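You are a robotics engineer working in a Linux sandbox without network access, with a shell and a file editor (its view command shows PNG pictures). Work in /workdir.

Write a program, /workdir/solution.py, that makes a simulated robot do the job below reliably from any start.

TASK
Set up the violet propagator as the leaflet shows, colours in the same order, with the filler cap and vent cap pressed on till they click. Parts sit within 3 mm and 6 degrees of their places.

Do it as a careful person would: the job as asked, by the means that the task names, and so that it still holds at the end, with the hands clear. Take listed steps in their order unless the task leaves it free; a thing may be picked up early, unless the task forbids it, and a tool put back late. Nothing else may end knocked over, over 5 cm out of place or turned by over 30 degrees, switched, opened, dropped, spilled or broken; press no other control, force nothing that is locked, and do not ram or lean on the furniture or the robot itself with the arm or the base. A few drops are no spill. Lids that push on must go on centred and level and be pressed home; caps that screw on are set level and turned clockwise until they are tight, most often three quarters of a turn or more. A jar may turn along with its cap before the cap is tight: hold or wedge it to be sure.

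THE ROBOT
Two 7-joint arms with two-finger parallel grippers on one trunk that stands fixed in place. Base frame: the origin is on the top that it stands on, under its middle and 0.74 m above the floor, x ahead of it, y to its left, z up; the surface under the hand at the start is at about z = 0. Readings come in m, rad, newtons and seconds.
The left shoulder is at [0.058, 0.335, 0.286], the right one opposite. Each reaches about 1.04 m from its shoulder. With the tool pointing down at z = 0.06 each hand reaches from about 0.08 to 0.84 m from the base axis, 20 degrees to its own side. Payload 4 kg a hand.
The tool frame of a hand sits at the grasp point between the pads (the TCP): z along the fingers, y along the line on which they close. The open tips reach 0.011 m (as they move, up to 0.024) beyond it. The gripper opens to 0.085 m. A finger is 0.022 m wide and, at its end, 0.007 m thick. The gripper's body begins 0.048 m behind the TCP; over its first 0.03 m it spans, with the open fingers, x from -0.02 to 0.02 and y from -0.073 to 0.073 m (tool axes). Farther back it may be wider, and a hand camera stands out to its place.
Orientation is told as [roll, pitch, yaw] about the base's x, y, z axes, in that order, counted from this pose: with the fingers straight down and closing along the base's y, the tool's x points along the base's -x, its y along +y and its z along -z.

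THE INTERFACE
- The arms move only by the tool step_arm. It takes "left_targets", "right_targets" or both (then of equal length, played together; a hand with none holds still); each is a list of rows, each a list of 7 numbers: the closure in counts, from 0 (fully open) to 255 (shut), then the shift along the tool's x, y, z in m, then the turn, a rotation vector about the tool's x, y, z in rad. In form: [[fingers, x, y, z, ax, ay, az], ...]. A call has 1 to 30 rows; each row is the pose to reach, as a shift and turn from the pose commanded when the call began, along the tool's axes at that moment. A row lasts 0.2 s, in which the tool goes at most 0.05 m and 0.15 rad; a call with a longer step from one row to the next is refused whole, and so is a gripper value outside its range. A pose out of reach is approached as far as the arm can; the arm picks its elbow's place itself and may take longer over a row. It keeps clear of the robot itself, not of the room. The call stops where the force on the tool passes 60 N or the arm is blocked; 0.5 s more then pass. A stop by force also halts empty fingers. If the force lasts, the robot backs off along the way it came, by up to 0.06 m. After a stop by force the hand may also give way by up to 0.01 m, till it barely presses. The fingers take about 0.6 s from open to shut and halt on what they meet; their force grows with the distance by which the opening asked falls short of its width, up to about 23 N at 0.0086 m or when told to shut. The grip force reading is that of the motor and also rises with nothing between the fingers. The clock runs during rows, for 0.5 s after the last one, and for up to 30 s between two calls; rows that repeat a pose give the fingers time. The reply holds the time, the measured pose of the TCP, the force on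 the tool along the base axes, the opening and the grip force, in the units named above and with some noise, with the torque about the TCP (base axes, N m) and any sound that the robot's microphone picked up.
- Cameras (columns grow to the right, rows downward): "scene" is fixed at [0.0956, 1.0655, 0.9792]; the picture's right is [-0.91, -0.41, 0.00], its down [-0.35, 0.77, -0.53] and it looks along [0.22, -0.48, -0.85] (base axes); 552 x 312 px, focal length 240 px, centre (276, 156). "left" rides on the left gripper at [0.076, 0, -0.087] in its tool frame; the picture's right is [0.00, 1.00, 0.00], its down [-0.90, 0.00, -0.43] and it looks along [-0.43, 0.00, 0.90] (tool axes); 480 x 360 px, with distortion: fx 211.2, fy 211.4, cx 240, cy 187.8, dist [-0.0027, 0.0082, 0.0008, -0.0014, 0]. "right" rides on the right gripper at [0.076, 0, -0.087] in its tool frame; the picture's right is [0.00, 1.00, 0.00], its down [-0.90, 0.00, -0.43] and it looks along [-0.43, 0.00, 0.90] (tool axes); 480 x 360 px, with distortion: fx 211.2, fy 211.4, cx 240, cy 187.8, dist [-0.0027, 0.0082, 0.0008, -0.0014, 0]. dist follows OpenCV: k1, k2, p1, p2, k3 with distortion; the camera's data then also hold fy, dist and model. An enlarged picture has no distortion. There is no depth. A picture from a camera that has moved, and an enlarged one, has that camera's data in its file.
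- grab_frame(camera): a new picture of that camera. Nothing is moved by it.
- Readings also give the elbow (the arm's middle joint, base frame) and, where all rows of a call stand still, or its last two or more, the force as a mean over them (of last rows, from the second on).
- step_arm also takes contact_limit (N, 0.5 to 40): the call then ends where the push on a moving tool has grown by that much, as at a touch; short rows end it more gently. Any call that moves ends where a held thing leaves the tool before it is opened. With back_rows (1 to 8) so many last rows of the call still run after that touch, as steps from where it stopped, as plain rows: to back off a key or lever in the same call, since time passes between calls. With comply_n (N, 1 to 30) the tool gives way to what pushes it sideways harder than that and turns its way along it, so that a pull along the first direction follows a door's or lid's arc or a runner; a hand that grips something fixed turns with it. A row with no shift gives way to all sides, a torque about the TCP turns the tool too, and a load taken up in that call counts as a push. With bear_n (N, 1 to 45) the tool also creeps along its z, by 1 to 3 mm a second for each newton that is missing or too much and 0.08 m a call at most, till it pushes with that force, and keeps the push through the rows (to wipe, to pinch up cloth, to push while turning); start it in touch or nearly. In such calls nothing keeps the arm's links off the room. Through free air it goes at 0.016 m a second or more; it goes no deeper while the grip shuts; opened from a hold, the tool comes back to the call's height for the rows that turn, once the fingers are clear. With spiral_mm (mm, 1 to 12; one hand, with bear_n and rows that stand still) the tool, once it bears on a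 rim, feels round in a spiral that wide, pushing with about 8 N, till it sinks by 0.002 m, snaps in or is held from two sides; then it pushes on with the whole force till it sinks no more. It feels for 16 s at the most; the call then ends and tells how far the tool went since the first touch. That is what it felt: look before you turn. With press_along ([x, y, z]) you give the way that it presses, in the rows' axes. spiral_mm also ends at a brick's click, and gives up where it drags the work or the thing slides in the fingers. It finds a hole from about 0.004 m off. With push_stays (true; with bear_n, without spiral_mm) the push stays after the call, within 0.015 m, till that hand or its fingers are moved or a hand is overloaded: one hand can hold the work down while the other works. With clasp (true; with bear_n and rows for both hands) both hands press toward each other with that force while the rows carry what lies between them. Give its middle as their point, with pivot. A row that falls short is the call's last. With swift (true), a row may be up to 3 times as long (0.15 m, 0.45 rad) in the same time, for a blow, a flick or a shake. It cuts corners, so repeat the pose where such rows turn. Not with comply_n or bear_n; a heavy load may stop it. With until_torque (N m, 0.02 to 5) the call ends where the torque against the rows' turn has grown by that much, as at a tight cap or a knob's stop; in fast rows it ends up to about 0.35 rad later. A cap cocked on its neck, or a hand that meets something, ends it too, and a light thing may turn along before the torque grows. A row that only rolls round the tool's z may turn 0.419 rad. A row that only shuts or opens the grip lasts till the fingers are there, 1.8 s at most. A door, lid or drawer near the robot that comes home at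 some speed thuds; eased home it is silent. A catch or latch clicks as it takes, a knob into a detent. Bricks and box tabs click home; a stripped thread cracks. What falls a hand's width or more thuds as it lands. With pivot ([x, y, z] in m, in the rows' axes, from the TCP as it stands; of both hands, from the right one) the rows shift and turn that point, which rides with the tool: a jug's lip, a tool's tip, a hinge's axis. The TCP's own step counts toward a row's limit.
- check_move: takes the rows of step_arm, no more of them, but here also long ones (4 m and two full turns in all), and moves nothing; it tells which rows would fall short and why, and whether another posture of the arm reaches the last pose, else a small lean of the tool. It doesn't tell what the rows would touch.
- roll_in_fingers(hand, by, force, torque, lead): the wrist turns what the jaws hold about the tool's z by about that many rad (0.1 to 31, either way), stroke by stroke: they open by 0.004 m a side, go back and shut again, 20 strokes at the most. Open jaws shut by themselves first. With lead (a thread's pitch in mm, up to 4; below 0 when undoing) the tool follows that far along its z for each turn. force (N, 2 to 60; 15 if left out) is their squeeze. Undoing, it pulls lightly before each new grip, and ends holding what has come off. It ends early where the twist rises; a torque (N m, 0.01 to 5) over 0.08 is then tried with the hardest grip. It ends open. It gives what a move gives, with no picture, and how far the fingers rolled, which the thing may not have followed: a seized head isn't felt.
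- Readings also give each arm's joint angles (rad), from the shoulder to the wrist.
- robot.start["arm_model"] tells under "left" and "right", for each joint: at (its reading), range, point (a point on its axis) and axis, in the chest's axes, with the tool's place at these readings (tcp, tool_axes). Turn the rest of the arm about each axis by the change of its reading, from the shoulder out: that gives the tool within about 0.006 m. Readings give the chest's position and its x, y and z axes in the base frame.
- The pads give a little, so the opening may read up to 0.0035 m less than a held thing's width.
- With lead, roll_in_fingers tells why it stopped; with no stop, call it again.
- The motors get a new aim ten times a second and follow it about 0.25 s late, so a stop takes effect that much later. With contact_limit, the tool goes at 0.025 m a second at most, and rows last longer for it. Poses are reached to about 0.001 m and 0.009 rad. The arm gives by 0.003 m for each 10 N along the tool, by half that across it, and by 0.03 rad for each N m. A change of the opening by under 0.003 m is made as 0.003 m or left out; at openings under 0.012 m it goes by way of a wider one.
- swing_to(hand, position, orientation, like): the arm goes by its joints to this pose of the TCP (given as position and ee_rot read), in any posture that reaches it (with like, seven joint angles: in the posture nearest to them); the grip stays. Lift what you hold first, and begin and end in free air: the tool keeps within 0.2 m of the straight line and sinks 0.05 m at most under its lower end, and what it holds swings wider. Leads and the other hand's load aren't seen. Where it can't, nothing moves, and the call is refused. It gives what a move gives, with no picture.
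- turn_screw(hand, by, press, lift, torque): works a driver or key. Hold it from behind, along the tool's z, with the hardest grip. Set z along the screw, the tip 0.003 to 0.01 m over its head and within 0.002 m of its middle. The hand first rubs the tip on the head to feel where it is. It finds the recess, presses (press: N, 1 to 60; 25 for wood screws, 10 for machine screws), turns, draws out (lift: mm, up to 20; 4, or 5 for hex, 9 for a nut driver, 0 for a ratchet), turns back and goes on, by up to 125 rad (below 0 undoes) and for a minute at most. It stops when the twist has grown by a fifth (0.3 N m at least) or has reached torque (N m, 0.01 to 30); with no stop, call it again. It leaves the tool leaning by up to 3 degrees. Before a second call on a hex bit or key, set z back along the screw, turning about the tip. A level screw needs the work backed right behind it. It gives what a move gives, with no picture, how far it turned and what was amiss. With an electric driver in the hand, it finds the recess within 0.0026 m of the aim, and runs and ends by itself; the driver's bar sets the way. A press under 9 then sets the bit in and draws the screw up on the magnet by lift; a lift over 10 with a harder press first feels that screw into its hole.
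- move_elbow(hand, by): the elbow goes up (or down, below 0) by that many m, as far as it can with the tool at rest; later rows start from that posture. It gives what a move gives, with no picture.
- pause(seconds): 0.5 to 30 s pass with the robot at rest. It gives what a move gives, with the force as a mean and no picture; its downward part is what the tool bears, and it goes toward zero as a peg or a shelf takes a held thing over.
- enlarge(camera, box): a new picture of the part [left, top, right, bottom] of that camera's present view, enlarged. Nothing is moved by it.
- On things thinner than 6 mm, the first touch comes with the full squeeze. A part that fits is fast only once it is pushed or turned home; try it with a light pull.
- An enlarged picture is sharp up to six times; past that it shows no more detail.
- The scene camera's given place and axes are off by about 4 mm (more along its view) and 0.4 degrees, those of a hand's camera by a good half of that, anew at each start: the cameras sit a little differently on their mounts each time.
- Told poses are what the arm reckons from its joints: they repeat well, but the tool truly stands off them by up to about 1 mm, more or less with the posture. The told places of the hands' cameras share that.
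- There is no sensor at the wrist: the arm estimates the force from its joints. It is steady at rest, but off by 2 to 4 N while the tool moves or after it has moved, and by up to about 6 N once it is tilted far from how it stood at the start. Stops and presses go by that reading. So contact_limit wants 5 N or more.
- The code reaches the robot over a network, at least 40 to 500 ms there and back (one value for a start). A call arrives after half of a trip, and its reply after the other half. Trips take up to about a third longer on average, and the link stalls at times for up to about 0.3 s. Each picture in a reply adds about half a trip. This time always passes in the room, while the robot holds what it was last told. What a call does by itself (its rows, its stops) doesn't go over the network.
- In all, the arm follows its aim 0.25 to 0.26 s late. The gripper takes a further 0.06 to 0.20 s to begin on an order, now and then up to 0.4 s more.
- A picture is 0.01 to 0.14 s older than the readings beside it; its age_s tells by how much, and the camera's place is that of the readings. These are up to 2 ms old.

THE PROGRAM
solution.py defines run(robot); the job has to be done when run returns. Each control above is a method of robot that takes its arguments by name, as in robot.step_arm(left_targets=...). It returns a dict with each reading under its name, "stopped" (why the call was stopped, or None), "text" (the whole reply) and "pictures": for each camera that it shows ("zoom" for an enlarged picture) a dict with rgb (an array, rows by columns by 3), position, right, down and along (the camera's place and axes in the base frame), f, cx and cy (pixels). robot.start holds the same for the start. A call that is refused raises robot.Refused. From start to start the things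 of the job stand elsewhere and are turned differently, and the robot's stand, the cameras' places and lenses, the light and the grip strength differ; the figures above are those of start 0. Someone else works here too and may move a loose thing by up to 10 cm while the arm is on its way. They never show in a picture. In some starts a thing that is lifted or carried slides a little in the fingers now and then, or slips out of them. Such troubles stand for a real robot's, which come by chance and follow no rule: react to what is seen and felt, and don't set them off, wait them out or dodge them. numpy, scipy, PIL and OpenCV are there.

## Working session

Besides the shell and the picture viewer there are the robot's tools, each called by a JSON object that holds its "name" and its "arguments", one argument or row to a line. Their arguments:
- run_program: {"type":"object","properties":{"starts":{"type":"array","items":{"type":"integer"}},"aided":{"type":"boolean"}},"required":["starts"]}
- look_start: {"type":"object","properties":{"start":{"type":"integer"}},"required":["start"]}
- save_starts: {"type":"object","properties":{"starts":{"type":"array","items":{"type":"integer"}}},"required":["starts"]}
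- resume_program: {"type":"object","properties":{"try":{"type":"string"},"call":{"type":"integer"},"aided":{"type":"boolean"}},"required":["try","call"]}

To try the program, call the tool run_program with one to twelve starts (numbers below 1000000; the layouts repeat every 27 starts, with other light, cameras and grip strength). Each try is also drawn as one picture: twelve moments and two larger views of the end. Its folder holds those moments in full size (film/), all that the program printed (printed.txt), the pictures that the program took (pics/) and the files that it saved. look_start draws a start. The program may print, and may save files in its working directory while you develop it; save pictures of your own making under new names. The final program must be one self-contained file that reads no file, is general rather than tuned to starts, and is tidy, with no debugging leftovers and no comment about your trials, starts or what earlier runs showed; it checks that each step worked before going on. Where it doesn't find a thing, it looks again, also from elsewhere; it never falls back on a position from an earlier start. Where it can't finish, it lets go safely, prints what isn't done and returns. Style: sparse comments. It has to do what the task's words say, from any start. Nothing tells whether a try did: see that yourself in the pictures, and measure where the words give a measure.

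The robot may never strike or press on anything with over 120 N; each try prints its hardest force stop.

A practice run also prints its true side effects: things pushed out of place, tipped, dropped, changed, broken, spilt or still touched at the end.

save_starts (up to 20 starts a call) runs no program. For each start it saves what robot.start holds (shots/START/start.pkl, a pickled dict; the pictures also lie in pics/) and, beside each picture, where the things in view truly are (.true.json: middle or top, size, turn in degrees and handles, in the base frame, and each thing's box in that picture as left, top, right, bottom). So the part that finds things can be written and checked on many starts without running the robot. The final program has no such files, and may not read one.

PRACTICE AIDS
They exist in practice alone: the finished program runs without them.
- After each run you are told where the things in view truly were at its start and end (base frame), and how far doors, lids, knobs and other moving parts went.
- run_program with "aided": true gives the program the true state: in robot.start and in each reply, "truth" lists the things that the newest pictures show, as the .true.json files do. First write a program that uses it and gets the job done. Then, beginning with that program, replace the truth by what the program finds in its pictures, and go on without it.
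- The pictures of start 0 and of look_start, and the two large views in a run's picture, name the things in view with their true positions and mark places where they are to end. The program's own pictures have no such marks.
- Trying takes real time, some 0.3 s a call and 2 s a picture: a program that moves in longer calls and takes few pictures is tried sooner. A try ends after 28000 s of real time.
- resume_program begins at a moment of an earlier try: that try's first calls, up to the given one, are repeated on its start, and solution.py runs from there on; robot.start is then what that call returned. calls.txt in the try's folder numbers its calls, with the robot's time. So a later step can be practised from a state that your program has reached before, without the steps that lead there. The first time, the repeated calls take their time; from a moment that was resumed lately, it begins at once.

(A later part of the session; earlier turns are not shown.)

View /workdir/v/f.png

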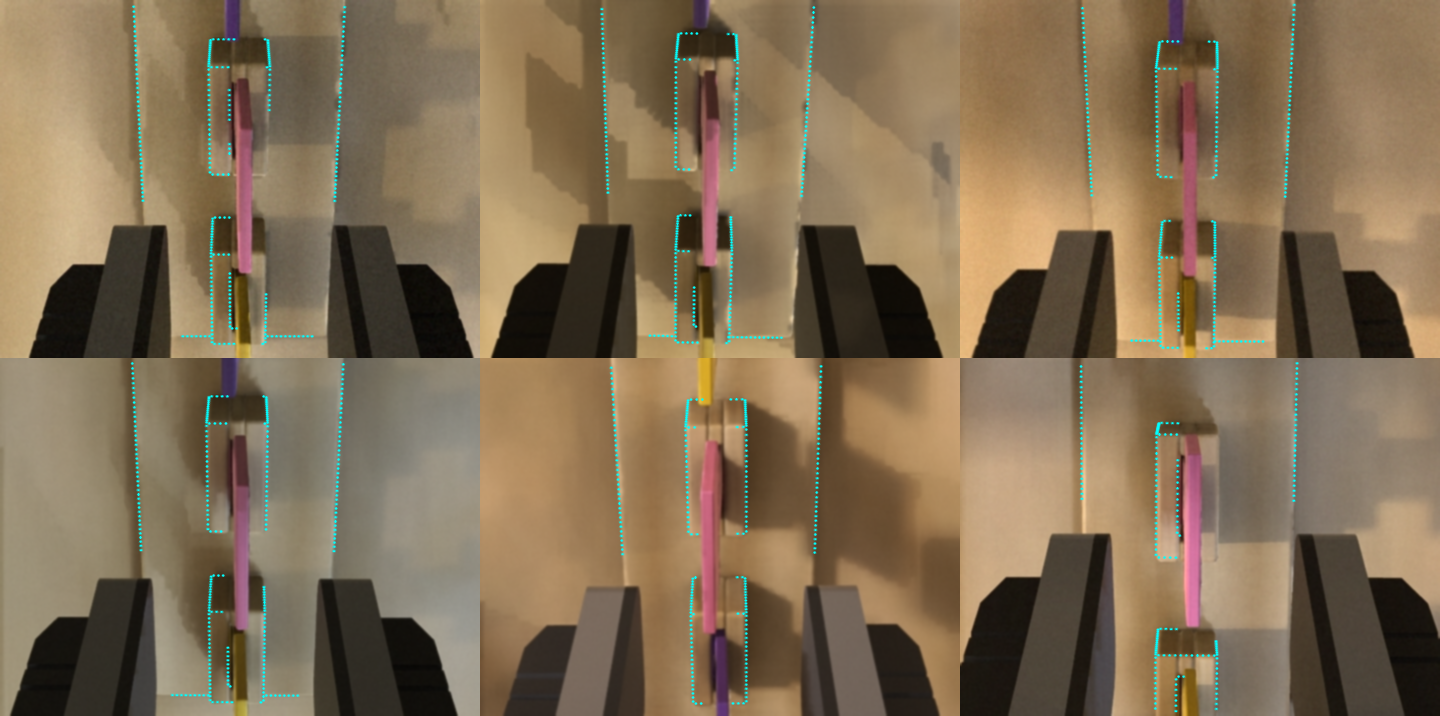

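```bash
cd /workdir; ls; wc -l src/* tools/*; cat src/a_base.py src/b_arm.py
```

```text
pics
runs
shots
solution.py
src
start0
tools
v
   274 src/a_base.py
   148 src/b_arm.py
   289 src/c_sight.py
   313 src/d_scene.py
   150 src/e_room.py
   368 src/f_job.py
    16 tools/brief.sh
    14 tools/build.sh
    93 tools/eng.py
    19 tools/fit_holder.py
    46 tools/fit_rest.py
    20 tools/fitview.py
    33 tools/holder.pkl
    64 tools/lib0.py
    91 tools/lib1.py
    14 tools/mont.py
    29 tools/off.py
    19 tools/pic.py
     3 tools/seg.sh
     9 tools/show_survey.py
    25 tools/state.py
    36 tools/stats.py
    24 tools/t.py
    18 tools/t_find.py
    40 tools/t_plan.py
    26 tools/t_refit.py
    20 tools/t_stand.py
    20 tools/t_why.py
   103 tools/tail_dev.py
    21 tools/tail_survey.py
     6 tools/truth.py
  2351 total
"""Sets up the violet propagator: holder, pots, labels, filler cap, dome, vent cap.

The hand cameras find the parts by colour and then fit their measured shapes to the
edges in the picture. Every part is measured again in the fingers, over its place and
after it is let go. Lengths are metres unless they are scaled by MM.
"""
import itertools
from dataclasses import dataclass
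from functools import cache, cached_property

import cv2
import numpy as np
from scipy.linalg import block_diag
from scipy.ndimage import grey_dilation
from scipy.optimize import linear_sum_assignment
from scipy.sparse.csgraph import dijkstra
from scipy.spatial import ConvexHull
from scipy.spatial.distance import cdist
from scipy.spatial.transform import Rotation

MM = 1e-3
UP = np.array([0.0, 0.0, 1.0])
TOOL_DOWN = np.diag([-1.0, 1.0, -1.0])
inv = np.linalg.inv
norm = np.linalg.norm


class Trouble(Exception):
    """A step did not work and has to be taken up again."""


class Lost(Trouble):
    def __init__(self, thing):
        super().__init__(f"the {thing.name} is not where it was")
        self.thing = thing


# ---------------------------------------------------------------- geometry

def wrap(angle):
    return (angle + np.pi) % (2 * np.pi) - np.pi


def turn(vector):
    return cv2.Rodrigues(np.array(vector, float))[0]


def turn_of(matrix):
    return Rotation.from_matrix(matrix[:3, :3]).as_rotvec()


def frame(position=(0, 0, 0), rotation=np.eye(3)):
    pose = np.eye(4)
    pose[:3, :3], pose[:3, 3] = rotation, position
    return pose


def twist(step):
    return frame(step[:3], turn(step[3:]))


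def flat(x, y, z=0.0, yaw=0.0):
    return frame((x, y, z), turn(UP * yaw))


def tool(position, yaw, pitch=0.0):
    """A tool pose; a positive pitch points the fingers toward the camera's side."""
    return frame(position, turn(UP * yaw) @ turn((0, pitch, 0)) @ TOOL_DOWN)


def shifted(pose, by):
    return frame(by) @ pose


def apply(pose, points):
    return np.asarray(points) @ pose[:3, :3].T + pose[:3, 3]


def yaw_of(pose):
    return np.arctan2(-pose[0, 1], pose[1, 1])


def level(pose, z):
    return flat(*pose[:2, 3], z, yaw_of(pose))


def tilt_of(pose):
    return np.arccos(np.clip(pose[2, 2], -1, 1))


def gap(a, b):
    return norm(a[:3, 3] - b[:3, 3])


# ---------------------------------------------------------------- shapes

def rect(x, y, half_x, half_y, z):
    return np.array([[x + i * half_x, y + j * half_y, z]
                     for i, j in ((-1, -1), (1, -1), (1, 1), (-1, 1))]) * MM


def ring(x, y, radius, z):
    angle = np.arange(32) * np.pi / 16
    return np.c_[x + radius * np.cos(angle), y + radius * np.sin(angle), np.full(32, z)] * MM


class Solid:
    """A convex body between two outlines."""

    def __init__(self, low, high):
        n = len(low)
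        i = np.arange(n)
        j = (i + 1) % n
        self.corners = v = np.vstack([low, high])
        normals = np.vstack([np.cross(v[j] - v[i], v[i + n] - v[i]),
                             np.cross(v[1] - v[0], v[n // 2] - v[0]),
                             np.cross(v[n + 1] - v[n], v[n + n // 2] - v[n])])
        on_face = np.vstack([low, low[:1], high[:1]])
        normals /= norm(normals, axis=1)[:, None]
        self.normals = normals * np.sign(np.sum(normals * (on_face - v.mean(0)), 1))[:, None]
        self.offsets = np.sum(self.normals * on_face, 1)
        self.outward = np.sign(v - v.mean(0))
        # Per edge: its two corners and its two faces.
        self.edges = np.vstack([np.c_[i, j, i, np.full(n, n)],
                                np.c_[i + n, j + n, i, np.full(n, n + 1)],
                                np.c_[j, j + n, i, j]])

    def surface(self, step):
        low, high = self.corners.min(0), self.corners.max(0)
        axes = [np.linspace(a, b, int((b - a) / step) + 2) for a, b in zip(low, high)]
        grid = np.stack(np.meshgrid(*axes), -1).reshape(-1, 3)
        depths = grid @ self.normals.T - self.offsets
        depth = depths.max(1)
        return (grid - self.normals[depths.argmax(1)] * depth[:, None])[(depth < 1e-6) & (depth > -0.9 * step)]

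    def entry(self, eye, points, grow=0.0):
        """At which part of the way from eye to each point the body is met; 1 where it is not."""
        rate = (points - eye) @ self.normals.T
        cross = (self.offsets + grow - self.normals @ eye) / np.where(rate == 0, 1e-12, rate)
        near = np.where(rate < 0, cross, 0).max(1)
        return np.where(near < np.where(rate >= 0, cross, 1).min(1), near, 1)


def box(x, y, half_x, half_y, low, high):
    return Solid(rect(x, y, half_x, half_y, low), rect(x, y, half_x, half_y, high))


def walls(half_x, half_y, thick, high):
    return [wall for side in (-1, 1) for wall in (box(0, side * (half_y - thick / 2), half_x, thick / 2, 0, high),
                                                  box(side * (half_x - thick / 2), 0, thick / 2, half_y, 0, high))]


def cone(x, y, low_radius, low, high_radius, high):
    return Solid(ring(x, y, low_radius, low), ring(x, y, high_radius, high))


class Shape:
    """Solids, with lines drawn on their upper faces and round wells sunk into them."""

    def __init__(self, solids, lines=(), wells=(), bulk=None, glass=(), cover=None):
        self.solids, self.glass, self.wells = list(solids), list(glass), np.array(wells) * MM
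        self.bulk = list(bulk or self.solids + self.glass)
        self.cover = list(cover or self.solids)
        rows = [np.hstack([s.corners[s.edges[:, 0]], s.corners[s.edges[:, 1]],
                           s.normals[s.edges[:, 2]], s.normals[s.edges[:, 3]]])
                for s in self.solids + self.glass]
        for line in list(lines) + [ring(x, y, radius, z) for x, y, radius, *ends in wells for z in ends]:
            up = np.tile(UP, (len(line), 1))
            rows.append(np.hstack([line, np.roll(line, -1, 0), up, -up]))
        self.start, self.end, self.face_a, self.face_b = np.hsplit(np.vstack(rows), 4)
        corners = np.vstack([s.corners for s in self.solids + self.glass])
        self.corners = corners[ConvexHull(corners).vertices]
        self.low, self.high = corners.min(0), corners.max(0)
        self.middle, self.length = (self.low + self.high) / 2, max(self.high - self.low)
        self.skin = np.vstack([s.surface(self.length / 30) for s in self.bulk])

    def cast(self, eye, points, grow=0.0):
        """For rays from eye to the points: how far each gets, whether its point shows in a well,
        and whether it goes to a well's floor."""
        part = np.min([solid.entry(eye, points, grow) for solid in self.solids], 0)
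        inside, ends = np.zeros((2, len(points)), bool)
        for *centre, radius, floor, top in self.wells:
            if eye[2] > top:
                slope = (points - eye)[:, :2] / np.minimum(points[:, 2:] - eye[2], -1e-9)
                deep, shallow = (norm(eye[:2] + slope * (z - eye[2]) - centre, axis=1) < radius for z in (floor, top))
                inside, ends = inside | shallow & (points[:, 2] > floor - 0.1 * MM), ends | shallow & deep
        return part, inside, ends

    def coloured(self, eye, points):
        """Whether the line of sight through each point meets the shape's own colour, and where."""
        points = eye + 3 * (points - eye)
        part, _, ends = self.cast(eye, points)
        return (part < 1) & ~ends, eye + (points - eye) * part[:, None]

    def edge_points(self, eye, step):
        """Points on the edges that show from eye, with the edges' directions."""
        sight = eye - self.start
        front_a, front_b = np.sum(self.face_a * sight, 1) > 0, np.sum(self.face_b * sight, 1) > 0
        crease = np.sum(self.face_a * self.face_b, 1) < 0.9
        shown = np.flatnonzero((front_a != front_b) | (front_a & front_b & crease))
        span = (self.end - self.start)[shown]
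        count = np.maximum(1, np.round(norm(span, axis=1) / step)).astype(int)
        part = np.concatenate([(np.arange(n) + 0.5) / n for n in count])
        span = np.repeat(span, count, 0)
        points = np.repeat(self.start[shown], count, 0) + span * part[:, None]
        reached, inside, _ = self.cast(eye, points, -0.1 * MM)
        shown = (reached == 1) | inside
        return points[shown], (span / norm(span, axis=1)[:, None])[shown]


# The kit, in mm. The trough's white plate and the holder's slots are on their -y sides.
ORDER = ("pink", "blue", "yellow", "purple")
PLACES_X, STAND_X = (-118, -48, 48, 118), (-60, -20, 20, 60)
HOLE_Y, SLOT_Y, FILLER_Y = 14, -36.1, -34

WALLS = walls(168, 60, 2.8, 48)
TROUGH = Shape([box(0, 0, 168, 60, 0, 48)], [rect(0, 0, 165.5, 57.4, 48)], bulk=WALLS, cover=WALLS)
HOLDER = Shape([box(0, 0, 159, 50.9, 36.5, 40), box(0, 14, 3.8, 17.6, 40, 67.8),
                cone(0, FILLER_Y, 8, 40, 8, 46.7), cone(0, FILLER_Y, 8, 46.7, 6.9, 48.3)]
               + [box(x, SLOT_Y, 9.5, 4.6, 40, 52.1) for x in PLACES_X],
               [ring(0, FILLER_Y, 4.4, 48.3)] + [rect(x, SLOT_Y, 6.6, 1.6, 52.1) for x in PLACES_X],
               [(x, HOLE_Y, 23.8, 36.5, 40) for x in PLACES_X],
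               bulk=[box(0, 0, 159, 51, 0, 40), box(0, 14, 4, 18, 40, 68)]
               + [box(x, SLOT_Y, 9.5, 4.6, 40, 52) for x in PLACES_X])
PLANTED = [cone(0, 0, 18.1, 0, 23, 33.6), cone(0, 0, 26, 33.6, 26, 49), cone(0, 0, 22, 49, 22, 74)]
POT = Shape(PLANTED[:2], wells=[(0, 0, 24.35, 45, 49)], bulk=PLANTED, cover=PLANTED)
LABEL = Shape([Solid(rect(0, 0, 4, 1, 0), rect(0, 0, 6, 1, 2.5)),
               box(0, 0, 6, 1, 2.5, 24), box(0, 0, 13, 1, 24, 44)])
ROW = Shape([box(x, 0, 13, 1.5, 24, 44) for x in STAND_X])
STAND = Shape([box(0, 0, 80, 20, 0, 8)] + [box(x, 0, 11, 5.5, 8, 22) for x in STAND_X])
FILLER = Shape([cone(0, 0, 11.8, 0, 11.8, 14.6), cone(0, 0, 11.8, 14.6, 10.5, 16)])
VENT = Shape([cone(0, 0, 19, 0, 19, 12), cone(0, 0, 19, 12, 18, 13)])
NECK = Shape([cone(0, 0, 17, 75.3, 17, 87.3), cone(0, 0, 14.5, 87.3, 14.5, 93.8),
              cone(0, 0, 14.5, 93.8, 13, 95.3)], wells=[(0, 0, 10.9, 75.3, 95.3)])
DOME = Shape(NECK.solids, [rect(0, 0, 161.5, 53.5, z) for z in (0, 10.5)], NECK.wells / MM,
             glass=[box(0, 0, 164, 56, 0, 10.5),
                    Solid(rect(0, 0, 161.5, 53.5, 10.5), rect(0, 0, 159.8, 52.1, 73.5))],
             cover=NECK.solids + walls(164, 56, 2.5, 10.5))
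LEAN = np.tan(0.468)


def sheet(half):
    """A leaflet with its prop, from the middle of its foot."""
    return Solid(rect(0, 96.5, half / MM, 96.5, 0), rect(0, 163, half / MM, 30, 265))


# ---------------------------------------------------------------- the hand

MOUNT = frame((0.076, 0, -0.0874), np.array([[0, -0.9024, -0.431], [1, 0, 0], [0, -0.431, 0.9024]]))
OPEN = 85.2 * MM
MAST = [cone(0, 0, 56, 0, 56, 120), cone(-5, 0, 32, 120, 32, 1200)]


def tip_reach(width):
    """How far the finger tips stand beyond the TCP."""
    return min(24, np.sqrt(57.1 ** 2 - (width / MM / 2 - 4.9) ** 2) - 32) * MM


@cache
def hand_solids(width):
    """The gripper, open by width in mm, in the tool frame; the first nine show in its own camera."""
    half, tip = width / 2, tip_reach(width * MM) / MM
    finger = [(11, half, half + 6.5, tip - 37, tip), (13.5, half + 6, half + 12, tip - 37, tip - 7),
              (18, half, half + 14, tip - 60, tip - 36), (15, half, half + 30, tip - 62, tip - 41)]
    solids = [box(0, side * (inner + outer) / 2, x, (outer - inner) / 2, back, front)
              for x, inner, outer, back, front in finger for side in (-1, 1)]
    return solids + [box(0, 0, 20, 60 + 0.3 * half, -95, -48), box(0, 0, 15, half / 2 + 48, -60, max(-47, tip - 60)),
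                     box(0, 0, 38, 42, -170, -95), box(-43, 0, 14, 20, -116, -76),
                     box(81, 0, 21, 17, -118, -79), box(57, 0, 27, 47, -168, -138)]


@cache
def hand_points(width):
    return np.vstack([solid.surface((3 if k < 4 else 7) * MM) for k, solid in enumerate(hand_solids(width))])


# ---------------------------------------------------------------- the arms

class Kinematics:
    UPPER, FORE, HAND = 0.4208, 0.3143, 0.3095

    def __init__(self, model, chest):
        self.rest, self.range = np.array(model["at"]), np.array(model["range"])
        self.points, self.axes = np.array(model["point"]) + chest, np.array(model["axis"])
        self.axes /= norm(self.axes, axis=1)[:, None]
        rotation = Rotation.from_matrix(np.array(model["tool_axes"]).T).as_matrix()
        self.tcp = frame(np.array(model["tcp"]) + chest, rotation)
        self.side = -np.sign(self.axes[0, 2])
        self.shoulder = np.r_[self.points[0, :2], self.points[1, 2]]

    def forward(self, joints):
        """The tool's pose, with a point on and the axis of each joint."""
        rotation, shift, points, axes = np.eye(3), np.zeros(3), [], []
        for point, axis, angle in zip(self.points, self.axes, joints - self.rest):
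            points.append(rotation @ point + shift)
            axes.append(rotation @ axis)
            step = turn(axes[-1] * angle)
            rotation, shift = step @ rotation, step @ (shift - points[-1]) + points[-1]
        return frame(shift, rotation) @ self.tcp, np.array(points), np.array(axes)

    def posture(self, pose, margin=0.05):
        """Joint angles that reach pose with the elbow up, or None."""
        finger = pose[:3, 2]
        wrist = pose[:3, 3] - finger * self.HAND - self.shoulder
        far = norm(wrist)
        if not 0.24 < far < self.UPPER + self.FORE - 0.008:
            return None
        joints = np.zeros(7)
        joints[0] = -self.side * np.arctan2(wrist[1], wrist[0])
        joints[1] = np.arccos(wrist[2] / far) - np.arccos(
            (far ** 2 + self.UPPER ** 2 - self.FORE ** 2) / (2 * far * self.UPPER))
        joints[3] = np.arccos((far ** 2 - self.UPPER ** 2 - self.FORE ** 2) / (2 * self.UPPER * self.FORE))
        axes = self.forward(joints)[2]
        fore = axes[4] * self.side
        roll = np.arctan2(finger @ axes[5], finger @ np.cross(axes[5], fore))
        bend = np.arccos(np.clip(finger @ fore, -1, 1))
        if abs(roll) > np.pi / 2:
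            roll, bend = wrap(roll + np.pi), -bend
        joints[4:6] = roll * self.side, bend
        now, _, axes = self.forward(joints)
        joints[6] = np.arctan2(np.cross(now[:3, 0], pose[:3, 0]) @ axes[6], now[:3, 0] @ pose[:3, 0])
        free = [0, 1, 3, 4, 5, 6]
        for _ in range(12):
            now, points, axes = self.forward(joints)
            error = np.r_[pose[:3, 3] - now[:3, 3], 0.3 * turn_of(pose @ inv(now))]
            if norm(error) < 1 * MM:
                joints = wrap(joints)
                inside = (joints > self.range[:, 0] + margin) & (joints < self.range[:, 1] - margin)
                return joints if inside.all() else None
            slope = np.vstack([np.cross(axes, now[:3, 3] - points).T, 0.3 * axes.T])[:, free]
            joints[free] += np.linalg.solve(slope.T @ slope + 1e-4 * np.eye(6), slope.T @ error)
        return None

    def spine(self, joints):
        """Points along the links, from the foot to the hand."""
        pose, points, _ = self.forward(joints)
        knots = [self.shoulder * (1, 1, 0), self.shoulder, points[3], points[5],
                 pose[:3, 3] - 0.15 * pose[:3, 2]]
        return np.vstack([np.linspace(a, b, 10) for a, b in zip(knots, knots[1:])])

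    def bearing(self, position):
        return np.arctan2(position[1] - self.shoulder[1], position[0] - self.shoulder[0])

    def around(self, bearing, radius, z):
        return np.r_[self.shoulder[:2] + radius * np.array([np.cos(bearing), np.sin(bearing)]), z]


class Arm:
    def __init__(self, robot, name):
        self.robot, self.name = robot, name
        self.kin = Kinematics(robot.start["arm_model"][name], np.array(robot.start["chest position"]))
        self.camera, self.closure = Camera(), 0
        self.held = self.grip = None
        self.note(robot.start)

    def note(self, reply):
        rotation = Rotation.from_euler("xyz", reply[f"{self.name}_ee_rot"]).as_matrix()
        self.pose = frame(reply[f"{self.name}_position"], rotation @ TOOL_DOWN)
        self.joints = np.array(reply[f"{self.name}_joint angles"])
        self.width = reply[f"{self.name}_gripper_width"]
        self.force = np.array(reply[f"{self.name}_wrist_force"])
        self.stopped, self.text = reply["stopped"], reply["text"]

    def call(self, control, **arguments):
        """Makes a move; a stop is trouble unless it is the touch that was asked for."""
        self.note(getattr(self.robot, control)(**arguments))
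        if self.stopped and ("contact_limit" not in arguments or self.dropped):
            raise Trouble(f"the {self.name} arm {self.stopped}")

    @property
    def dropped(self):
        return bool(self.held) and (self.width < max(self.held.width * MM - 6 * MM, 0.8 * MM)
                                    or "left the tool" in (self.stopped or ""))

    def step(self, delta, pace=0.02, rest=0, **options):
        """Moves straight by delta, given in the tool's axes, at most pace a row."""
        way = np.r_[delta[:3, 3], turn_of(delta)]
        count = int(np.clip(np.ceil(max(norm(way[:3]) / pace, norm(way[3:]) / 0.07)), 1, 30 - rest))
        rows = [[self.closure, *map(float, way * min(k / count, 1))] for k in range(1, count + rest + 1)]
        self.call("step_arm", **{f"{self.name}_targets": rows}, **options)

    def go(self, pose, pace=0.02, **options):
        self.step(inv(self.pose) @ pose, pace, **options)

    def rise(self, by, pace=0.02, **options):
        self.go(shifted(self.pose, UP * by), pace, **options)

    def swing(self, joints):
        pose = self.kin.forward(joints)[0]
        angles = Rotation.from_matrix(pose[:3, :3] @ TOOL_DOWN).as_euler("xyz")
        try:
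            self.call("swing_to", hand=self.name, position=pose[:3, 3].tolist(), orientation=angles.tolist(),
                      like=joints.tolist())
        except self.robot.Refused:
            for between in np.linspace(self.joints, joints, 5)[1:]:
                self.go(self.kin.forward(between)[0])

    def open_to(self, width):
        closure = round(np.interp(width / MM, (0, 4.4, 18.4, 52.4, 85.1), (255, 240, 200, 100, 0)))
        if closure != self.closure:
            self.closure = closure
            self.step(np.eye(4), rest=1)

    def look(self, points=None):
        """A picture from the hand's camera, enlarged about the points if there are any."""
        region = [0, 0, 480, 360]
        if points is not None:
            local = apply(inv(self.pose @ MOUNT @ self.camera.fix), points)
            pixels = np.clip(local[:, :2] / np.maximum(local[:, 2:], 0.02) * 211 + (240, 188), 0, (480, 360))
            half = np.clip(np.max((np.ptp(pixels, axis=0) / 2 + 12) / (4, 3)), 10, 60) * np.array([4, 3])
            middle = np.clip((pixels.min(0) + pixels.max(0)) / 2, half, (480, 360) - half)
            region = [int(round(x)) for x in (*(middle - half), *(middle + half))]
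        return View(self.robot.enlarge(camera=self.name, box=region)["pictures"]["zoom"], self.camera, self.width)

    def look_over(self, spots):
        """The whole view, and an enlarged one about each group of points."""
        return [self.look()] + [self.look(points) for points in spots]

    def body(self, joints, width=85):
        """A few points that stand for the arm and its hand."""
        pose = self.kin.forward(joints)[0]
        return np.vstack([self.kin.spine(joints), apply(pose, [(0, 0, -0.02), (0, 0, -0.08), (0.06, 0, -0.11)])])
```

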